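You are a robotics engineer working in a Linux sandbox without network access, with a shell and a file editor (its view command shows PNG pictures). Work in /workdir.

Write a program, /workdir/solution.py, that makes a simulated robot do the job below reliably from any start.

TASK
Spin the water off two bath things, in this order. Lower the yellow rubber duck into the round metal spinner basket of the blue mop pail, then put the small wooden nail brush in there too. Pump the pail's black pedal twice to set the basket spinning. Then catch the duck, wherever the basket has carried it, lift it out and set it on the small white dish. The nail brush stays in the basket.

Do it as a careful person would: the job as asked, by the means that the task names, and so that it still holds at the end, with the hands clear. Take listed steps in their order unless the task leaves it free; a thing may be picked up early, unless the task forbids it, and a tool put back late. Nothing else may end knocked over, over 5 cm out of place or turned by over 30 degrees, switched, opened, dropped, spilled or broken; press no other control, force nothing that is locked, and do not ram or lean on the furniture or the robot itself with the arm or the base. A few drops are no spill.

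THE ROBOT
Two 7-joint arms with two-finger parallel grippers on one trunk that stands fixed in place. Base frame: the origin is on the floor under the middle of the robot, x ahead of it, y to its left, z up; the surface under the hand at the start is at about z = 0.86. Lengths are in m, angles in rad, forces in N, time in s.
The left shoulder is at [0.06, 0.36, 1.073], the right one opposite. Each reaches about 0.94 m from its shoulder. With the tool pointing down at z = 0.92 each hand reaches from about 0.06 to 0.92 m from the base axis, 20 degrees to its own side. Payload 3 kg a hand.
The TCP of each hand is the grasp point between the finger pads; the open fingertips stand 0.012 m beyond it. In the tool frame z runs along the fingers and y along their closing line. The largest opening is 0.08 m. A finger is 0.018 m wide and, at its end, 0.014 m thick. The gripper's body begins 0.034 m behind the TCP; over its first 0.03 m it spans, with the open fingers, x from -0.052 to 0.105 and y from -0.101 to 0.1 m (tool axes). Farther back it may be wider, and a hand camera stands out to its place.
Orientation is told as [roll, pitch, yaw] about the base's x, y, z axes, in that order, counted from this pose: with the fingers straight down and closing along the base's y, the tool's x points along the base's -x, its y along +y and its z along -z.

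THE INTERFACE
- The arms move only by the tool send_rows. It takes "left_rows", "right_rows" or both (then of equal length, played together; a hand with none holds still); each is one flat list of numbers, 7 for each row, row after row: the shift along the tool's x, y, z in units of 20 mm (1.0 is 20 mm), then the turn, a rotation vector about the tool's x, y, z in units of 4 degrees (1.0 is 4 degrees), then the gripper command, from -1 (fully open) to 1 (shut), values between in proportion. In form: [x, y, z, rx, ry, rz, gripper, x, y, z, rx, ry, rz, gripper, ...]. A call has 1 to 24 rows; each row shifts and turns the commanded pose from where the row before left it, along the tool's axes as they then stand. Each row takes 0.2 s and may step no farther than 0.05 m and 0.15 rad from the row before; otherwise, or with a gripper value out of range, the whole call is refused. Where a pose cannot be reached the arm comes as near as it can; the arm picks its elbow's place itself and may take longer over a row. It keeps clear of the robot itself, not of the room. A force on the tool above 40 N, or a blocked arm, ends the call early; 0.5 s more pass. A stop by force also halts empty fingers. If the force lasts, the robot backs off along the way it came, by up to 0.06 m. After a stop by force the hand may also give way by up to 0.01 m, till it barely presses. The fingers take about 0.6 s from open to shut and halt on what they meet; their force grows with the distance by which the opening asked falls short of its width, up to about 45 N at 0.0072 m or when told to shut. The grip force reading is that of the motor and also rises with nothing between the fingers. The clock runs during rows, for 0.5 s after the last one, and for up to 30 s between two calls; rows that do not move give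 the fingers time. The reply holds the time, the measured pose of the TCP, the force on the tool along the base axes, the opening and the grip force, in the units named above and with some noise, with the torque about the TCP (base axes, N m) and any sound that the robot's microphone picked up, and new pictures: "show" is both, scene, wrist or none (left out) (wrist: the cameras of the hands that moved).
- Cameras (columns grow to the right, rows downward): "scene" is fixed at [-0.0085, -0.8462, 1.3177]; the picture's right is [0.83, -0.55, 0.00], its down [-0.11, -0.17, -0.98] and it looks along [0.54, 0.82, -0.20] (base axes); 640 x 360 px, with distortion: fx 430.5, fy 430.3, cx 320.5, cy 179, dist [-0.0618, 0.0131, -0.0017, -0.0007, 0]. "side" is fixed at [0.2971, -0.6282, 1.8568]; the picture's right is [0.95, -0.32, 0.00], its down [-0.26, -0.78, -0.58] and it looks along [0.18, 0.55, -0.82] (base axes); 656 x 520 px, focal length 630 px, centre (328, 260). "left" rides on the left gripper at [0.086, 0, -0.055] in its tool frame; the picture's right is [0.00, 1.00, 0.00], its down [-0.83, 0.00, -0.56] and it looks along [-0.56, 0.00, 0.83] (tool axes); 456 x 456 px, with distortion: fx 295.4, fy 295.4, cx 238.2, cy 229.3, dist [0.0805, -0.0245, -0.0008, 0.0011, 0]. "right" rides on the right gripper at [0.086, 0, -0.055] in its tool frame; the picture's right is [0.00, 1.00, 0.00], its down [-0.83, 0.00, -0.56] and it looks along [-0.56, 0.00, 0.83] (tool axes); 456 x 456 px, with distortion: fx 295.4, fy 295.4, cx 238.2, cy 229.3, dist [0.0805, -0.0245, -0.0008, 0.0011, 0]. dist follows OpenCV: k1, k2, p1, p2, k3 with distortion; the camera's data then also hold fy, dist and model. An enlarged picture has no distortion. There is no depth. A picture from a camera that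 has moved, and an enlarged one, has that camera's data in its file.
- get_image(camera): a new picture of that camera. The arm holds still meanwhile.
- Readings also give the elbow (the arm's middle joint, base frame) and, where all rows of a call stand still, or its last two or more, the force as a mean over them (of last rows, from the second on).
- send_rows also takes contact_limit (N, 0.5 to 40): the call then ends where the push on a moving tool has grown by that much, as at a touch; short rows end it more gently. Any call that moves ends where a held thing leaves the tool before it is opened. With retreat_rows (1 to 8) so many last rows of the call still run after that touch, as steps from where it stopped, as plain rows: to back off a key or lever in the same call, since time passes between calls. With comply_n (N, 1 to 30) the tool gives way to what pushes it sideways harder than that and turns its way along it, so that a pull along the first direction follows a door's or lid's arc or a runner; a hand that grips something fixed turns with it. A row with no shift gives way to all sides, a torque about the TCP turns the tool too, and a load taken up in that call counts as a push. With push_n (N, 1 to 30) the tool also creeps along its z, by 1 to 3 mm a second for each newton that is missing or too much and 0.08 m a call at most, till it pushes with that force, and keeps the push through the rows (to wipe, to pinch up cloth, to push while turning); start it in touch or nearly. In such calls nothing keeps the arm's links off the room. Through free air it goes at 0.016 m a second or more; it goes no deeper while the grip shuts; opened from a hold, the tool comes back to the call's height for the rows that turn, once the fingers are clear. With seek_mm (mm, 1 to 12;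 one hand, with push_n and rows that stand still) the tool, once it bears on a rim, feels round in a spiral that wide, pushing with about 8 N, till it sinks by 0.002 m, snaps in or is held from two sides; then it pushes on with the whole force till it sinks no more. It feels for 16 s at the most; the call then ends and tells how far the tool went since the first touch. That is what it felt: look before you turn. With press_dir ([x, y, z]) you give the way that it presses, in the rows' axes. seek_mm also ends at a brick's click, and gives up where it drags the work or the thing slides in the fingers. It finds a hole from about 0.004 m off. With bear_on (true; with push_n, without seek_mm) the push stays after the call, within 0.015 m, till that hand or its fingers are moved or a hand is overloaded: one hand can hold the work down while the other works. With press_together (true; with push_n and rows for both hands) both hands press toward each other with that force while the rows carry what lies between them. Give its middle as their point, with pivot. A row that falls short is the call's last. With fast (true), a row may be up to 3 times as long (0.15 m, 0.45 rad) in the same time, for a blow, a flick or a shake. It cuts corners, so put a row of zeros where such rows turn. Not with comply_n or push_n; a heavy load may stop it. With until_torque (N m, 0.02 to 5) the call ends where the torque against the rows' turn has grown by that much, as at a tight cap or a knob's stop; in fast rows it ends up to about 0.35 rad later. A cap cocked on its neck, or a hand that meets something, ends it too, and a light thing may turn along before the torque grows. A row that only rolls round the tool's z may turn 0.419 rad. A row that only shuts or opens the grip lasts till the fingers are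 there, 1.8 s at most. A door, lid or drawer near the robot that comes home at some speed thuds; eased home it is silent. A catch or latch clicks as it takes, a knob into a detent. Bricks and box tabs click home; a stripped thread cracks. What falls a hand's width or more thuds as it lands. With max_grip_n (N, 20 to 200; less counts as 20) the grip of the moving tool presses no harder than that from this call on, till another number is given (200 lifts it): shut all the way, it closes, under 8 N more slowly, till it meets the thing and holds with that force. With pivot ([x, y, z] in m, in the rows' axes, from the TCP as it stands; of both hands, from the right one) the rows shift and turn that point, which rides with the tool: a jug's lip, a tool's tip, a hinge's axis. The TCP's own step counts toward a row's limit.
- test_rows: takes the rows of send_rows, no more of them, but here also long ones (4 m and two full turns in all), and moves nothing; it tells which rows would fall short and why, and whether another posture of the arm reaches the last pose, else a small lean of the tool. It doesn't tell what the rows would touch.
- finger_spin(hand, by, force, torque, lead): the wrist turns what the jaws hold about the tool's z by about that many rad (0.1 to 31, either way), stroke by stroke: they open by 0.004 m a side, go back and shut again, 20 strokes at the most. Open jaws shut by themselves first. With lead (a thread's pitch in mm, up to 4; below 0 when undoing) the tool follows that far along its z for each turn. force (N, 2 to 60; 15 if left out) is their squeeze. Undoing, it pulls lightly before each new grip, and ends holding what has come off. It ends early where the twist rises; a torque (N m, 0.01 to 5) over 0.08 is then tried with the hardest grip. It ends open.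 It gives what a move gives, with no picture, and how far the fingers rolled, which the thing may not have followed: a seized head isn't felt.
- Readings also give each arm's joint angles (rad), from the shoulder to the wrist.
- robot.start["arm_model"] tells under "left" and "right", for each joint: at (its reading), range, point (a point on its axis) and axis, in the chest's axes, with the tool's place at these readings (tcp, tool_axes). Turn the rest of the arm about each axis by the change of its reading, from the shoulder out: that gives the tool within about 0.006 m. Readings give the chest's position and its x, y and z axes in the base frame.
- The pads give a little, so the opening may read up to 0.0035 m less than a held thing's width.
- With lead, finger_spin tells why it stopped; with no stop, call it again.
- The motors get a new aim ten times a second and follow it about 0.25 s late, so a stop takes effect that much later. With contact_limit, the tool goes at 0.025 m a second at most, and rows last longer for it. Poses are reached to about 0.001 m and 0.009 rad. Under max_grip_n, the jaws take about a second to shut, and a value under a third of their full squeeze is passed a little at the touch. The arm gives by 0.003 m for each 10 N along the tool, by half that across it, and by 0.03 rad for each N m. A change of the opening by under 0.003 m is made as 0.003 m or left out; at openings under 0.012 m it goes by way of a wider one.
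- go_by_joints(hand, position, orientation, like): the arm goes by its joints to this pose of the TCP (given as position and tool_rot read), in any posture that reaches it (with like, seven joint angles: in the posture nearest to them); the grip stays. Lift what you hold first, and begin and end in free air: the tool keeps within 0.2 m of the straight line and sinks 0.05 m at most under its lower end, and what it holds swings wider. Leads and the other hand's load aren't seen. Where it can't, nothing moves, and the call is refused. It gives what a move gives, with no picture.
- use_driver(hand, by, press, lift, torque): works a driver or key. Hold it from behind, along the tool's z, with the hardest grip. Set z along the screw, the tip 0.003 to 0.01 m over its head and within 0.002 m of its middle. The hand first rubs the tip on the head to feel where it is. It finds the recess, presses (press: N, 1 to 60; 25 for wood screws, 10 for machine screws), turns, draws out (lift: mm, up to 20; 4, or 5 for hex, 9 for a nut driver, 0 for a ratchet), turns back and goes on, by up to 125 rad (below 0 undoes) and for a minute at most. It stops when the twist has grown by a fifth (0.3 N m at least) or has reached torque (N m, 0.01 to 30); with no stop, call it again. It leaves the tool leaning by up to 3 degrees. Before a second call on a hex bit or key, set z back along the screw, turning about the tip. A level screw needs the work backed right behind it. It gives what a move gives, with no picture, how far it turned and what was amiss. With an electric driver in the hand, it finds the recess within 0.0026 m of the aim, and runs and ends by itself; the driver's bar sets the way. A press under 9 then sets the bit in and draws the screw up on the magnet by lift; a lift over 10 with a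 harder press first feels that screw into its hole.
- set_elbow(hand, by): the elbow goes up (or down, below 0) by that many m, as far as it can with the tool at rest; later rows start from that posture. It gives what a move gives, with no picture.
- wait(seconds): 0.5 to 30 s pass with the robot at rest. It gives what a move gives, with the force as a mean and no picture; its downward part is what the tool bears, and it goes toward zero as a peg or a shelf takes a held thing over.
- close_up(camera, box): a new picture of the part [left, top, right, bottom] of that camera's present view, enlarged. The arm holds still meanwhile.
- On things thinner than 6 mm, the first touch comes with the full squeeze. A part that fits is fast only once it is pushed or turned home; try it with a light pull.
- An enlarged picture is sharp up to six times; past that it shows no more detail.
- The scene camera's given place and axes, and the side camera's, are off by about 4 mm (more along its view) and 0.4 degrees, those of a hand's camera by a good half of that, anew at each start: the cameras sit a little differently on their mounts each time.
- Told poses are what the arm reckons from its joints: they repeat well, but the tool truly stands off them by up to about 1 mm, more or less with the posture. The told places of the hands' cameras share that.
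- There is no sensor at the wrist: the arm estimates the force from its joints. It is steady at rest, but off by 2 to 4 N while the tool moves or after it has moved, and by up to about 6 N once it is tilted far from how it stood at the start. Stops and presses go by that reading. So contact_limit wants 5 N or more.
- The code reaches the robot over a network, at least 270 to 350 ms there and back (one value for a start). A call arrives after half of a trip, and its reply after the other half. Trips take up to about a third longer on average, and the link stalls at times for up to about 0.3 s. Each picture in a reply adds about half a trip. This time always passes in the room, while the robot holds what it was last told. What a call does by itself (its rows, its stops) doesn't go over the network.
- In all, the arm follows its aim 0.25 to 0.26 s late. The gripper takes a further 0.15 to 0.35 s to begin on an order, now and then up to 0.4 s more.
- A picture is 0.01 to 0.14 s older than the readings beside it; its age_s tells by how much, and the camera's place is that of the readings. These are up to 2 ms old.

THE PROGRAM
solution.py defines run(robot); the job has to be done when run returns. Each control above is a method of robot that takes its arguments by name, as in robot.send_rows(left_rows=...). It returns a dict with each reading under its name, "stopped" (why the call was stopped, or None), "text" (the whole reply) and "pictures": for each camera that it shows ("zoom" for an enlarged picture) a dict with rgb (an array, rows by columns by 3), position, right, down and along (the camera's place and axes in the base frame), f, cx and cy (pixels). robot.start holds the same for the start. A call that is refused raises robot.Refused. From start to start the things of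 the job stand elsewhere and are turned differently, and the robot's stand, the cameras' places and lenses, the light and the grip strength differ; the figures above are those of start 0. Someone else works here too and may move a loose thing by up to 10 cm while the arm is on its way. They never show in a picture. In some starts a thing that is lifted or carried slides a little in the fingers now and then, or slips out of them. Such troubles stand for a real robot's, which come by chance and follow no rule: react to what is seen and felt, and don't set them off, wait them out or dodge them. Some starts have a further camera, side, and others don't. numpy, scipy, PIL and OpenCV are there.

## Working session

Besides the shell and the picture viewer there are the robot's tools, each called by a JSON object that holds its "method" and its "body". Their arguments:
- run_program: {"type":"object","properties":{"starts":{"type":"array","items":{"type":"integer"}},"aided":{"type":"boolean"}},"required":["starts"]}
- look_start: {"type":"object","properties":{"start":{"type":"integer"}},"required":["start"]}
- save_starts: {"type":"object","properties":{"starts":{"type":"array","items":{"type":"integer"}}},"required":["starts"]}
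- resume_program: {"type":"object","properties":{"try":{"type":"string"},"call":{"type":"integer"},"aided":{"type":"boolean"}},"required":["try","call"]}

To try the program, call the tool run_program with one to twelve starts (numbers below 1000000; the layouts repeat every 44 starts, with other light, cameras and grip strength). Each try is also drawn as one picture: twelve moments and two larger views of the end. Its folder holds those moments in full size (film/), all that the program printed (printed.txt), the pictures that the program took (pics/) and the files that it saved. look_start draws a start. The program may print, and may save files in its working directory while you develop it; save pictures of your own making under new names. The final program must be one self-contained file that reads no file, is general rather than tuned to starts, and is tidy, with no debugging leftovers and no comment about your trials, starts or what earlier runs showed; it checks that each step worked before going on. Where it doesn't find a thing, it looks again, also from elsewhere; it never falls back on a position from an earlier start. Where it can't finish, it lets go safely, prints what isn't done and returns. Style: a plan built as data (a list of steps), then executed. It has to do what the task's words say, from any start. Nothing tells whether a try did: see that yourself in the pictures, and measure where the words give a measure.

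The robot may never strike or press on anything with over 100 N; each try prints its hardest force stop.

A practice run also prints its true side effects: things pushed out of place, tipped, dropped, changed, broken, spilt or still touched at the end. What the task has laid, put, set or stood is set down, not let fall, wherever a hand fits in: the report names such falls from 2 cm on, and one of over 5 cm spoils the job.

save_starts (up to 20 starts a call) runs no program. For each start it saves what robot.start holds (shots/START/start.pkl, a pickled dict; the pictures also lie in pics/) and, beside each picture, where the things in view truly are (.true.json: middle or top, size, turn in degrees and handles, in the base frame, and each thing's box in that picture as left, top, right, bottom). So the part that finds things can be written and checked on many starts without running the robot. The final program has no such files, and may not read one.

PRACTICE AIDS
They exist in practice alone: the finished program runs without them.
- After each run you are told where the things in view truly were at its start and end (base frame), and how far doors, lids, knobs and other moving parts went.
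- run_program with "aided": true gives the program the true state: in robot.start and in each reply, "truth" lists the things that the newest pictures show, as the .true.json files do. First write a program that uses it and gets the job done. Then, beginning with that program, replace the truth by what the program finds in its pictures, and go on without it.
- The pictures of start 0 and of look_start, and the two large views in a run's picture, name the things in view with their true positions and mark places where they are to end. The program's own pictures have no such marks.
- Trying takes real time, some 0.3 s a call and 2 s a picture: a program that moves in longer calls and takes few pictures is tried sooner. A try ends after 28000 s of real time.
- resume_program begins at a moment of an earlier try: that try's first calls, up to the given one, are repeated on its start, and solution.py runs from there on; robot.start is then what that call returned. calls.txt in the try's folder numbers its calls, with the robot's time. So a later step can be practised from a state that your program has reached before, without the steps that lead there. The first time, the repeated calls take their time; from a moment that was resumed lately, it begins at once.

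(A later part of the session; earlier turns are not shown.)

```bash
cd /workdir && grep -v mount runs/020_start3/printed.txt | head -120 | cut -c1-210; ls runs/020_start3/pics/*.png | xargs -n1 basename | tr '\n' ' '
```

```text
   0.0 #0  search 0.71 pail (0.727 -0.152 0.860) yaw -1 up 1.00 ERR -3.3 -2.5 4 views 0.2s
   0.0 #0  look [ 0.73 -0.15  0.98] right c0.8 (0.728 -0.154 1.190) head -45 lean 0.12 span 0.70 tw -1.9 op 0.080
   8.4 #2  search 0.88 pail (0.729 -0.149 0.860) yaw -0 up 1.00 ERR -0.7 1.3 1 views 0.1s
   8.4 #2  look [ 0.73 -0.15  0.98] right c0.4 (0.729 -0.147 1.190) head 90 lean 0.12 span 0.70 tw 0.5 op 0.080
  13.9 #3 NOTE pail (0.730 -0.151 0.860) yaw 2 up 1.00 ERR -0.5 -0.8 score 0.87 edge 0 0.150
  13.9 #3  pedal 0.34 pedal (0.729 -0.151 0.860) yaw -91 up 1.00 ERR yaw -0.7
  13.9 #3  look [ 0.73 -0.37  0.95] right c0.0 (0.725 -0.371 1.190) head 75 lean 0.12 span 0.67 tw 0.6 op 0.080
  17.3 #4  look [ 0.73 -0.37  0.95] right c0.2 (0.731 -0.367 1.190) head 165 lean 0.12 span 0.64 tw 2.1 op 0.080
  21.7 #5  pedal 0.34 pedal (0.730 -0.151 0.860) yaw -90 up 1.00 ERR yaw 0.2
  21.7 #5  search 0.50 pail (0.730 -0.154 0.860) yaw 1 up 1.00 ERR 0.2 -3.8 2 views 0.1s
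  21.7 #5 NOTE pail (0.728 -0.148 0.860) yaw 1 up 1.00 ERR -2.5 1.6 score 0.35 edge 0 0.158
  21.7 #5 NOTE pedal (0.730 -0.151 0.860) yaw -90 up 1.00 ERR yaw 0.2 score 0.34 edge 0 0.158
  21.7 #5  search 0.84 dish (0.726 0.406 0.860) yaw -0 up 1.00 ERR -4.7 -3.7 4 views 0.2s
  21.7 #5  look [0.73 0.41 0.88] left c0.6 (0.701 0.406 1.190) head -0 lean 0.12 span 0.67 tw 0.7 op 0.080
  37.3 #8  search 0.87 dish (0.731 0.408 0.860) yaw 1 up 1.00 ERR 0.1 -1.6 1 views 0.0s
  37.3 #8  look [0.73 0.41 0.88] left c0.3 (0.731 0.434 1.190) head -90 lean 0.12 span 0.67 tw -0.9 op 0.080
  41.7 #9 NOTE dish (0.732 0.409 0.860) yaw 1 up 1.00 ERR 1.0 -1.3 score 0.86 edge 0 0.158
  41.7 #9  search 0.71 brush (0.634 0.256 0.877) yaw 48 up 1.00 ERR -0.0 -1.1 -0.0 yaw 1 tilt 0 4 views 1.6s
  41.7 #9  look [0.63 0.26 0.88] left c0.0 (0.641 0.280 1.190) head -105 lean 0.12 span 0.59 tw -0.9 op 0.080
  46.3 #10  search 0.78 brush (0.634 0.256 0.877) yaw -134 up 1.00 ERR 0.4 -0.7 0.0 yaw -1 tilt 0 1 views 0.1s
  46.3 #10  look [0.63 0.26 0.88] left c0.2 (0.659 0.250 1.190) head 165 lean 0.12 span 0.59 tw -2.4 op 0.080
  50.8 #11 NOTE brush (0.635 0.256 0.877) yaw 46 up 1.00 ERR 0.5 -0.6 0.0 yaw -1 tilt 0 score 0.80 edge 0 0.158
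done: find the things
  50.8 #11  search 0.56 duck (0.729 0.170 0.860) yaw -84 up 1.00 ERR -0.7 -4.3 -0.5 yaw 6 tilt 0 4 views 5.4s
  50.8 #11  look [0.73 0.17 0.88] left c0.1 (0.754 0.163 1.190) head 165 lean 0.12 span 0.68 tw -2.3 op 0.080
  59.5 #12  search 0.57 duck (0.730 0.173 0.860) yaw -91 up 1.00 ERR -0.3 -1.5 -0.5 yaw -1 tilt 0 1 views 0.4s
  59.5 #12  look [0.73 0.17 0.88] left c0.3 (0.736 0.197 1.190) head -105 lean 0.12 span 0.69 tw -0.8 op 0.080
  64.4 #13 NOTE duck (0.730 0.173 0.860) yaw -91 up 1.00 ERR 0.1 -1.2 -0.5 yaw -1 tilt 0 score 0.58 edge 0 0.158
  64.4 #13   transfer ('duck', 'pail')  1.9 left c0.3 (0.730 0.157 0.917) head 74 lean 0.15 span 0.61 tw 2.3 op 0.072 > left c1.6 (0.698 -0.131 1.036) head 150 lean 0.15 span 0.70 tw -2.2 op 0.054
  64.4 #13 MOVE ('duck', 'pail') left c0.3 (0.730 0.157 0.917) head 74 lean 0.15 span 0.61 tw 2.3 op 0.072 aside False held [-0.023  0.004  0.054] 0.4s
  83.0 #16  lower to 0.070 left -0.0006
  83.0 #16  track 0.49 duck (0.729 0.174 0.860) yaw -89 up 1.00 ERR -0.6 -0.2 -0.5 yaw 1 tilt 0
  87.0 #17  lower to 0.000 left -0.0004
  87.0 #17  track 0.44 duck (0.729 0.173 0.860) yaw -89 up 1.00 ERR -0.7 -1.0 -0.5 yaw 1 tilt 0
  90.6 #18  fingers (0.0,) 0.0417 17.2
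  93.0 #19   STOP stopped in row 7 (left hand): the held thing left the tool; the commanded pose is now the measured one
lower the duck into the basket: stopped in row 7 (left hand): the held thing left the tool; the commanded pose is now the measured one; trying again
  95.6 #20  fingers (0.07,) 0.0697 0.1
  98.4 #21  look [0.73 0.17 0.88] left c0.1 (0.724 0.151 1.190) head 75 lean 0.12 span 0.69 tw 2.4 op 0.080
 100.0 #22  search 0.70 duck (0.721 0.139 0.860) yaw -73 up 1.00 ERR 0.8 -0.6 -0.5 yaw -0 tilt 0 1 views 0.3s
 100.0 #22  look [0.72 0.14 0.88] left c0.3 (0.696 0.146 1.190) head -15 lean 0.12 span 0.69 tw 0.8 op 0.080
 105.0 #23 NOTE duck (0.721 0.139 0.860) yaw -73 up 1.00 ERR 0.9 -0.7 -0.5 yaw -0 tilt 0 score 0.70 edge 0 0.158
 105.0 #23   transfer ('duck', 'pail')  2.0 left c0.3 (0.726 0.124 0.917) head 77 lean 0.15 span 0.62 tw 2.4 op 0.072 > left c1.6 (0.698 -0.131 1.036) head 150 lean 0.15 span 0.70 tw -2.2 op 0.054
 105.0 #23 MOVE ('duck', 'pail') left c0.3 (0.726 0.124 0.917) head 77 lean 0.15 span 0.62 tw 2.4 op 0.072 aside False held [-0.022  0.008  0.055] 0.4s
 120.3 #25  lower to 0.070 left -0.0008
 120.3 #25  track 0.55 duck (0.720 0.140 0.860) yaw -73 up 1.00 ERR 0.2 -0.3 -0.5 yaw -0 tilt 0
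 124.4 #26  lower to 0.000 left 0.0001
 124.4 #26  track 0.47 duck (0.719 0.139 0.860) yaw -72 up 1.00 ERR -0.6 -0.8 -0.5 yaw 1 tilt 0
 128.0 #27  fingers (0.0,) 0.0418 17.8
 130.2 #28  in hand 0.46 duck (0.719 0.140 0.885) yaw -72 up 1.00 ERR -0.5 -0.6 -0.8 yaw 1 tilt 0 held [-0.0202  0.0083  0.0554]
 133.2 #29  setting left c1.7 (0.698 -0.131 1.036) head 150 lean 0.15 span 0.70 tw -2.2 op 0.058 aside False thing [-0.044  0.016  0.118]
 143.2 #31  in hand 0.38 duck (0.708 -0.149 1.130) yaw 3 up 0.95 ERR -1.3 -0.2 -3.0 yaw 1 tilt 18 held [-0.0232  0.0085  0.0576]
 143.2 #31  track 0.84 pail (0.730 -0.151 0.860) yaw 1 up 1.00 ERR -0.0 -1.3
 143.2 #31  setting left c1.8 (0.698 -0.131 1.043) head 150 lean 0.30 span 0.68 tw -2.2 op 0.058 aside False thing [-0.038  0.012  0.121]
 151.1 #33  lower to 0.020 left -0.0004
 153.2 #34  lower to -0.001 left 0.0002
 155.3 #35  fingers (0.0578,) 0.058 0.1
 159.2 #37  look [ 0.73 -0.15  0.98] right c0.8 (0.698 -0.156 1.190) head 15 lean 0.03 span 0.66 tw -0.8 op 0.080
 176.9 #41  search 0.37 pail (0.726 -0.148 0.860) yaw -0 up 1.00 ERR -3.7 1.9 1 views 0.1s
 176.9 #41  look [ 0.73 -0.15  0.98] right c0.3 (0.725 -0.147 1.190) head 120 lean 0.12 span 0.69 tw 1.0 op 0.080
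 181.6 #42   swivel 37 right [-0.202, 0.658, 0.937, 1.049, -0.639, 1.662, -1.529] [1.6, -1.2, -0.2]
 181.6 #42 NOTE pail (0.733 -0.151 0.860) yaw 0 up 1.00 ERR 3.2 -1.3 score 0.44 edge 0 0.163
 181.6 #42  search 0.37 duck (0.695 -0.136 0.978) yaw -0 up 1.00 ERR 1.0 -0.3 -0.5 yaw -2 tilt 0 2 views 0.7s
 181.6 #42 NOTE duck (0.695 -0.136 0.978) yaw -1 up 1.00 ERR 0.6 -0.3 -0.5 yaw -3 tilt 0 score 0.38 edge 0 0.163
done: lower the duck into the basket
 181.6 #42  look [0.63 0.26 0.88] left c0.6 (0.610 0.263 1.190) head -15 lean 0.12 span 0.60 tw 0.7 op 0.080
 195.8 #45  search 0.77 brush (0.635 0.257 0.877) yaw -133 up 1.00 ERR 1.0 -0.5 0.0 yaw 0 tilt 0 1 views 0.5s
 195.8 #45  look [0.64 0.26 0.88] left c0.3 (0.642 0.281 1.190) head -105 lean 0.12 span 0.59 tw -0.9 op 0.080
 201.1 #46 NOTE brush (0.635 0.256 0.877) yaw -133 up 1.00 ERR 0.7 -0.6 0.0 yaw -0 tilt 0 score 0.82 edge 0 0.163
 201.1 #46   transfer ('brush', 'pail')  3.2 right c0.5 (0.618 0.238 0.893) head 47 lean 0.45 span 0.65 tw -0.8 op 0.058 > right c2.8 (0.742 -0.184 1.038) head -75 lean 0.00 span 0.64 tw -2.3 op 0.054
 201.1 #46   transfer ('brush', 'pail') True 1.2 None > None
 201.1 #46 MOVE ('brush', 'pail') right c0.5 (0.618 0.238 0.893) head 47 lean 0.45 span 0.65 tw -0.8 op 0.058 aside False held [-0.016 -0.     0.025] 2.5s
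 213.1 #48  look [ 0.71 -0.4   0.86] right c0.0 (0.679 -0.401 1.190) head -0 lean 0.12 span 0.65 tw -0.7 op 0.080
 223.5 #50   swivel 46 right [0.361, 0.852, 0.96, 0.892, -0.773, 1.215, 0.255] [1.1, 0.7, 0.2]
 233.6 #51   swivel 43 right [0.244, 0.986, 0.859, 1.297, -0.955, 0.764, 0.45] [0.3, 1.2, 1.0]
 233.6 #51  lower to 0.070 left -0.0002
 233.6 #51  track 0.63 brush (0.634 0.256 0.877) yaw -132 up 1.00 ERR -0.1 -0.8 -0.0 yaw 1 tilt 0
 237.6 #52   swivel 44 right [0.267, 1.082, 0.806, 1.293, -1.031, 0.682, 0.49] [1.1, 1.5, 1.2]
 237.6 #52  lower to 0.000 left 0.0003
 237.6 #52  track 0.38 brush (0.634 0.257 0.877) yaw -133 up 1.00 ERR -0.5 -0.5 -0.0 yaw -0 tilt 0
 240.8 #53  fingers (0.0,) 0.0355 23.6
 243.0 #54   swivel 44 right [0.26, 1.042, 0.822, 1.302, -1.004, 0.712, 0.487] [0.1, 0.9, 0.3]
 243.0 #54  in hand 0.47 brush (0.637 0.261 0.899) yaw -134 up 1.00 ERR 3.3 3.5 -2.3 yaw -1 tilt 0 held [-0.0196 -0.0001  0.0306]
 246.2 #55   swivel 45 right [0.358, 0.845, 0.953, 0.904, -0.768, 1.208, 0.258] [1.7, 0.7, -1.4]
 246.2 #55  setting right c2.8 (0.750 -0.174 1.043) head -30 lean 0.00 span 0.65 tw -1.6 op 0.051 aside False thing [ 0.033 -0.032  0.153]
 248.9 #56   STOP stopped in row 8 (right hand): the held thing left the tool; the commanded pose is now the measured one
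 248.9 #56   TEXT heard: thud
 248.9 #56   off right [-65.8 205.9   0.6] 0.741 span 0.702 tw -1.59 [-0.072, 0.668, 1.018, 1.154, -0.559, 1.36, 0.639] [-1.0, 1.7, -0.2]
 248.9 #56   swivel 39 right [-0.072, 0.668, 1.018, 1.154, -0.559, 1.36, 0.639] [-1.0, 1.7, -0.2]
put the brush into the basket: stopped in row 8 (right hand): the held thing left the tool; the commanded pose is now the measured one; trying again
 251.4 #57  fingers (0.07,) 0.07 0.1
 251.4 #57  look [0.7  0.05 0.88] right c0.3 (0.630 0.029 1.190) head 15 lean 0.03 span 0.68 tw -1.1 op 0.080
 253.1 #58   swivel 37 right [-0.023, 0.63, 1.002, 1.133, -0.536, 1.6, 0.583] [0.0, 0.3, -0.3]
 253.1 #58  search 0.31 brush (0.666 0.113 0.877) yaw -15 up 1.00 ERR -11.8 -1.9 -0.0 yaw -4 tilt 180 1 views 0.3s
 253.1 #58  look [0.67 0.11 0.88] right c0.7 (0.646 0.108 1.190) head -165 lean 0.27 span 0.68 tw 1.9 op 0.080
 261.0 #60   swivel 55 right [0.04, 0.846, 1.276, 1.058, -1.0, 1.517, -2.372] [1.4, -1.7, 0.2]
 261.0 #60 NOTE brush (0.679 0.115 0.877) yaw -11 up -1.00 ERR 1.1 -0.1 -0.0 yaw -0 tilt 180 score 0.54 edge 0 0.153
 261.0 #60   transfer ('brush', 'pail')  3.6 right c0.5 (0.655 0.120 0.893) head -11 lean 0.30 span 0.64 tw -1.7 op 0.058 > right c3.1 (0.742 -0.184 1.038) head -75 lean 0.15 span 0.64 tw -2.3 op 0.054
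 261.0 #60   transfer ('brush', 'pail') True 0.5 right c0.2 (0.655 0.120 0.893) head 169 lean 0.00 span 0.68 tw 1.5 op 0.058 > right c0.4 (0.704 -0.556 0.893) head -15 lean 0.00 span 0.59 tw -0.8 op 0.054
 261.0 #60   transfer ('brush', 'pail')  2.1 None > None
 261.0 #60 MOVE ('brush', 'pail') right c0.5 (0.655 0.120 0.893) head -11 lean 0.30 span 0.64 tw -1.7 op 0.058 aside False held [-0.019  0.     0.023] 2.6s
 272.9 #62   swivel 39 right [0.375, 0.78, 0.827, 0.86, -0.841, 1.487, 1.175] [-0.2, -0.4, 0.4]
 283.1 #63   swivel 38 right [0.185, 0.878, 0.815, 1.326, -0.956, 1.124, 1.363] [-0.3, -0.9, 0.3]
 283.1 #63  lower to 0.070 left 0.0008
 283.1 #63  track 0.49 brush (0.678 0.115 0.877) yaw -11 up -1.00 ERR -0.2 0.4 -0.0 yaw -0 tilt 180
 287.1 #64   swivel 38 right [0.194, 0.962, 0.768, 1.356, -1.026, 1.035, 1.415] [0.5, -0.5, 1.2]
 287.1 #64  lower to 0.000 left -0.0006
 287.1 #64  track 0.30 brush (0.677 0.115 0.877) yaw -12 up -1.00 ERR -0.7 -0.2 -0.0 yaw -1 tilt 180
 290.8 #65  fingers (0.0,) 0.0275 23.9
 292.9 #66   swivel 38 right [0.188, 0.927, 0.782, 1.36, -1.002, 1.051, 1.403] [0.8, 0.1, -0.1]
 292.9 #66  in hand 0.37 brush (0.681 0.117 0.896) yaw -11 up -1.00 ERR 2.6 -1.4 -4.2 yaw -0 tilt 180 held [-0.0211  0.      0.0286]
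 296.1 #67   swivel 40 right [0.401, 0.799, 0.82, 0.813, -0.845, 1.518, 1.155] [1.5, -1.6, -1.5]
 296.1 #67  setting right c2.3 (0.750 -0.174 1.037) head -30 lean 0.00 span 0.65 tw -1.6 op 0.043 aside False thing [ 0.035 -0.033  0.148]
 299.6 #68   swivel 39 right [-0.175, 0.726, 0.885, 0.899, -0.546, 1.705, 1.005] [0.7, -1.5, 0.4]
 299.6 #68  in hand 0.44 brush (0.761 -0.176 1.162) yaw -30 up -0.94 ERR 1.2 -0.7 -5.2 yaw 0 tilt 163 held [-0.0211  0.      0.0283]
 299.6 #68  track 0.85 pail (0.731 -0.151 0.860) yaw -0 up 1.00 ERR 1.1 -0.9
 299.6 #68  setting right c2.3 (0.750 -0.174 1.037) head -30 lean 0.00 span 0.65 tw -1.6 op 0.043 aside False thing [ 0.035 -0.033  0.149]
 301.3 #69   swivel 40 right [-0.166, 0.733, 0.881, 0.883, -0.55, 1.71, 1.004] [0.9, -0.9, 0.4]
 307.7 #70   swivel 37 right [-0.36, 0.738, 0.93, 1.314, -0.586, 1.367, 1.077] [0.1, 0.2, 1.0]
 307.7 #70  lower to 0.020 left 0.0001
000_left.png 000_right.png 000_scene.png 000_side.png 003_right.png 004_right.png 006_right.png 007_right.png 012_left.png 014_left.png 015_left.png 017_left.png 018_left.png 020_left.png 024_left.png 026_left.png 029_left.png 033_left.png 034_left.png 038_left.png 040_left.png 043_left.png 047_left.png 049_left.png 060_right.png 061_right.png 066_left.png 067_left.png 071_right.png 074_right.png 075_right.png 078_right.png 080_right.png 083_right.png 085_right.png 089_right.png 090_right.png 093_right.png 095_right.png 097_right.png 103_right.png 104_right.png 105_right.png 107_right.png 109_right.png 110_right.png 112_right.png 113_right.png 114_right.png 118_left.png 120_right.png 122_right.png 123_right.png 125_left.png 126_left.png 
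```

```bash
cd /workdir && ls && wc -l src/*.py dbg.py && cat src/a_geometry.py src/b_shapes.py
```

```text
base.txt
build.sh
cal1.npy
dbg.py
duckviews.pkl
grid.py
lib.py
mk.sh
mont.py
pics
proto13.py
runs
rv.py
shots
sol.py
solution.py
src
start0
t1.py
t10.py
t11.py
t12.py
t13.py
t14.py
t15.py
t16.py
t17.py
t18.py
t19.py
t2.py
t20.py
t21.py
t22.py
t3.py
t4.py
t5.py
t6.py
t7.py
t8.py
t9.py
tab.py
view
  142 src/a_geometry.py
  113 src/b_shapes.py
  168 src/c_views.py
  218 src/d_scene.py
  151 src/e_arm.py
  267 src/f_planner.py
  380 src/g_job.py
   83 dbg.py
 1522 total
"""Spin the water off a rubber duck and a nail brush in the basket of a mop pail.

The job is the list PLAN at the end of this file. Things are found by fitting their outlines
to the pictures of the hand cameras, and every grip and set-down is picked from many
candidates by reach and free room. Lengths are in m and angles in rad; a pose is a 4 x 4
matrix in the base frame, and most helpers take whole stacks of poses.
"""
from dataclasses import dataclass
from typing import Callable

import cv2
import numpy as np
from scipy import ndimage
from scipy.optimize import least_squares
from scipy.spatial.distance import cdist
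from scipy.spatial.transform import Rotation

AHEAD, LEFT, UP = np.eye(3)
FLAT = AHEAD + LEFT

COUNTER = 0.86
BASKET_FLOOR = COUNTER + 0.118
BASKET_RIM = COUNTER + 0.205
PAIL_RIM = COUNTER + 0.24
DISH_FLOOR = COUNTER + 0.004
TRAVEL_HEIGHT = PAIL_RIM + 0.09
BASKET_RADIUS = 0.098
PAIL_FOOT, PAIL_MOUTH, PAIL_RADIUS = 0.126, 0.133, 0.14
PEDAL_PIVOT = np.array([0.163, 0.0, 0.085])
PEDAL_SLOPE, PEDAL_TRAVEL = np.radians([12, 42])
CAMERA_PLACE, CAMERA_SLANT = np.array([0.086, 0.0, -0.055]), np.radians(34)
WIDE_OPEN = 0.08


class Setback(Exception):
    """One attempt went wrong; the step looks again and repeats it."""


class Failure(Exception):
    """A step cannot be finished."""


# ---------------------------------------------------------------------------- geometry

def dot(a, b):
    return np.einsum("...i,...i", a, b)


def length(vectors):
    return np.sqrt(dot(vectors, vectors))


def unit(vectors):
    return vectors / np.maximum(length(vectors), 1e-9)[..., None]


def apart(a, b):
    """Distance between points as seen from above."""
    return length((a - b)[..., :2])


def bearing(vectors):
    return np.arctan2(vectors[..., 1], vectors[..., 0])


def wrap(angle):
    return (angle + np.pi) % (2 * np.pi) - np.pi


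def ramp(value, zero, one):
    return np.clip((value - zero) / (one - zero), 0, 1)


def only(allowed):
    """A cost that rules out what isn't allowed."""
    return np.where(allowed, 0.0, np.inf)


def around(count):
    return np.arange(count) * 2 * np.pi / count


def combinations(*options):
    """Every combination of the options, as one flat array for each of them."""
    return [grid.ravel() for grid in np.meshgrid(*options, indexing="ij")]


def ring(radius, height, count):
    angles = around(count)
    return np.c_[radius * np.cos(angles), radius * np.sin(angles), np.full(count, height)]


def shift(offsets):
    poses = np.tile(np.eye(4), np.shape(offsets)[:-1] + (1, 1))
    poses[..., :3, 3] = offsets
    return poses


def turn(axis, angle=1.0):
    vectors = np.asarray(axis) * np.asarray(angle)[..., None]
    poses = shift(np.zeros(vectors.shape))
    matrices = Rotation.from_rotvec(vectors.reshape(-1, 3)).as_matrix()
    poses[..., :3, :3] = matrices.reshape(vectors.shape + (3,))
    return poses


def origin(poses):
    return poses[..., :3, 3]


def axis(poses, index):
    return poses[..., :3, index]


def moved_to(poses, positions):
    return shift(positions - origin(poses)) @ poses


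def placed(poses, points):
    """The points of a body, as they lie when the body has these poses."""
    return points @ np.swapaxes(poses[..., :3, :3], -1, -2) + poses[..., None, :3, 3]


def tool_pose(heading, pitch=0.0):
    """The hand with its camera looking toward heading; pitch swings the fingers back."""
    return turn(UP, heading) @ turn(LEFT, pitch + np.pi)


def blob(centre, radii, box=(0, 0, 0), pitch=0.0):
    """Points on an ellipsoid or, given a box's half sizes, on that box rounded by it."""
    index = np.arange(300) + 0.5
    rise, swing = 1 - index / 150, index * np.pi * (3 - np.sqrt(5))
    width = np.sqrt(1 - rise ** 2)
    ball = np.c_[width * np.cos(swing), width * np.sin(swing), rise]
    return placed(shift(centre) @ turn(LEFT, pitch), ball * radii + np.sign(ball) * box)


def balls(start, end, radius, count):
    """A row of balls, each as x, y, z and radius."""
    return np.c_[np.linspace(start, end, count), np.full(count, radius)]


# ------------------------------------------------------------------------------ shapes

def silhouette(points, eye):
    """The corners of a convex part's outline, and the outward normal of each of its edges."""
    ahead = unit(points.mean(axis=0) - eye)
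    right = unit(np.cross(ahead, [0.1, 0.9, 0.4]))
    local = (points - eye) @ np.c_[right, np.cross(ahead, right), ahead]
    flat = 1000 * local[:, :2] / np.maximum(local[:, 2:], 0.005)
    corners = points[cv2.convexHull(flat.astype(np.float32), returnPoints=False)[:, 0]]
    return corners, unit(np.cross(np.roll(corners, -1, axis=0) - corners, corners - eye))


def in_silhouette(normals, eye, points, margin=0.0):
    """Which points the eye sees within a silhouette, widened by the margin."""
    return np.all((points - eye) @ normals.T < margin, axis=-1)


@dataclass(frozen=True, eq=False)
class Shape:
    """What a thing looks like, in its own frame."""
    patches: dict          # for each colour, the convex parts that have it
    core: tuple            # height and inner and outer radius of a ring of the first colour
    radius: float          # of the room that it takes on the counter
    rests: tuple = ((0.0, 0.0),)   # roll and height of the frame for each way it can lie
    yaws: int = 1          # how many turns about the vertical a search has to try
    step: float = 0.004    # spacing of outline points and of searched places
    middle: tuple = (0.0, 0.0, 0.0)  # its centre of mass
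    body: np.ndarray = None        # balls that stand for it when room is reckoned
    hull: np.ndarray = None        # points of which the lowest one meets the floor first
    tilt: float = 0.0              # how aslant it may be set down

    @property
    def parts(self):
        return [part for parts in self.patches.values() for part in parts]

    def centre(self, poses):
        return placed(poses, np.array([self.middle]))[..., 0, :]

    def outline(self, pose, eye):
        """For each colour, points along its visible outline and their outward normals."""
        for colour, parts in self.patches.items():
            hulls = [silhouette(placed(pose, part), eye) for part in parts]
            points, normals = [], []
            for corners, outward in hulls:
                edges = np.roll(corners, -1, axis=0) - corners
                spans = length(np.cross(edges, unit(corners - eye)))
                marks = np.arange(0, spans.sum() - 1e-6, self.step)
                edge = np.searchsorted(np.cumsum(spans), marks, side="right")
                share = (marks - np.cumsum(spans)[edge]) / spans[edge] + 1
                points.append(corners[edge] + share[:, None] * edges[edge])
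                normals.append(outward[edge])
            points, normals = np.vstack(points), np.vstack(normals)
            inner = np.any([in_silhouette(outward, eye, points, -2e-4)
                            for _, outward in hulls], axis=0)
            yield colour, points[~inner], normals[~inner]

    def hides(self, pose, eye, points):
        within = [in_silhouette(silhouette(placed(pose, part), eye)[1], eye, points, 0.003)
                  for part in self.parts]
        return np.any(within, axis=0) & (length(points - eye) > length(origin(pose) - eye) - 0.02)


DUCK_HEAD = np.array([0.0162, 0.0, 0.0534])
DUCK_BEAK = blob([0.0369, 0, 0.0508], [0.0067, 0.0143, 0.0045])
DUCK_BODY = np.maximum(blob([-0.0046, 0, 0.0199], [0.0354, 0.035, 0.0228]), [-1, -1, 0])
DUCK = Shape(
    patches={"yellow": [blob(DUCK_HEAD, 0.0217), DUCK_BEAK, DUCK_BODY,
                        blob([-0.0228, 0, 0.0202], [0.0237, 0.03, 0.0164], pitch=0.68)],
             "orange": [DUCK_BEAK]},
    core=(0.03, 0.0, 0.02), radius=0.046, yaws=24, middle=(0.0, 0.0, 0.03), hull=DUCK_BODY, tilt=0.25,
    rests=((0.0, 0.0), (np.pi / 2, 0.034), (-np.pi / 2, 0.034)),
    body=np.vstack([np.r_[DUCK_HEAD, 0.022], balls([0.036, -0.007, 0.051], [0.036, 0.007, 0.051], 0.008, 2),
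                    np.c_[ring(0.014, 0.021, 6) - 0.005 * AHEAD, np.full(6, 0.021)],
                    balls([-0.026, -0.01, 0.02], [-0.026, 0.01, 0.02], 0.017, 2)]))
BRUSH = Shape(
    patches={"wood": [blob([0, 0, 0.0065], [0.0124, 0.0124, 0.0051], box=[0.035, 0.0056, 0.0065])]},
    core=(0.024, 0.0, 0.014), radius=0.05, yaws=24, hull=blob([0, 0, 0], 0.002, box=[0.044, 0.014, 0.015]), tilt=0.55,
    rests=((0.0, 0.017), (np.pi / 2, 0.018), (np.pi, 0.017)),
    body=balls([-0.031, 0, 0], [0.031, 0, 0], 0.018, 7))
DISH = Shape(
    patches={"white": [np.vstack([ring(0.052, 0.012, 60), ring(0.035, 0.0, 30)])]},
    core=(0.008, 0.0, 0.04), radius=0.052)
PAIL = Shape(
    patches={"blue": [np.vstack([ring(PAIL_RADIUS, PAIL_RIM - COUNTER, 90), ring(PAIL_FOOT, 0.0, 90)])],
             "metal": [ring(0.1045, BASKET_RIM + 0.002 - COUNTER, 90)]},
    core=(PAIL_RIM - COUNTER, 0.125, PAIL_RADIUS), radius=0.15, step=0.008)
PEDAL = Shape(
    patches={"black": [placed(shift(PEDAL_PIVOT) @ turn(LEFT, -PEDAL_SLOPE),
                              blob([0.055, 0, 0.002], 0.003, box=[0.052, 0.031, 0.002]))]},
    core=None, radius=0.065, middle=(0.215, 0.0, 0.095),
    body=np.vstack([balls([0.14, 0, height], [0.245, 0, height], 0.042, 4) for height in (0.03, 0.08)]))
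SHAPES = {"pail": PAIL, "duck": DUCK, "brush": BRUSH, "dish": DISH, "pedal": PEDAL}


@dataclass
class Fit:
    """A pose for a shape, and how well its outline then agrees with the pictures."""
    score: float = 0.0
    pose: np.ndarray = None

    @property
    def likely(self):
        return self.score > 0.15

    @property
    def sure(self):
        return self.score > 0.28


def best_of(fits):
    return max(fits, key=lambda fit: fit.score, default=Fit())
```

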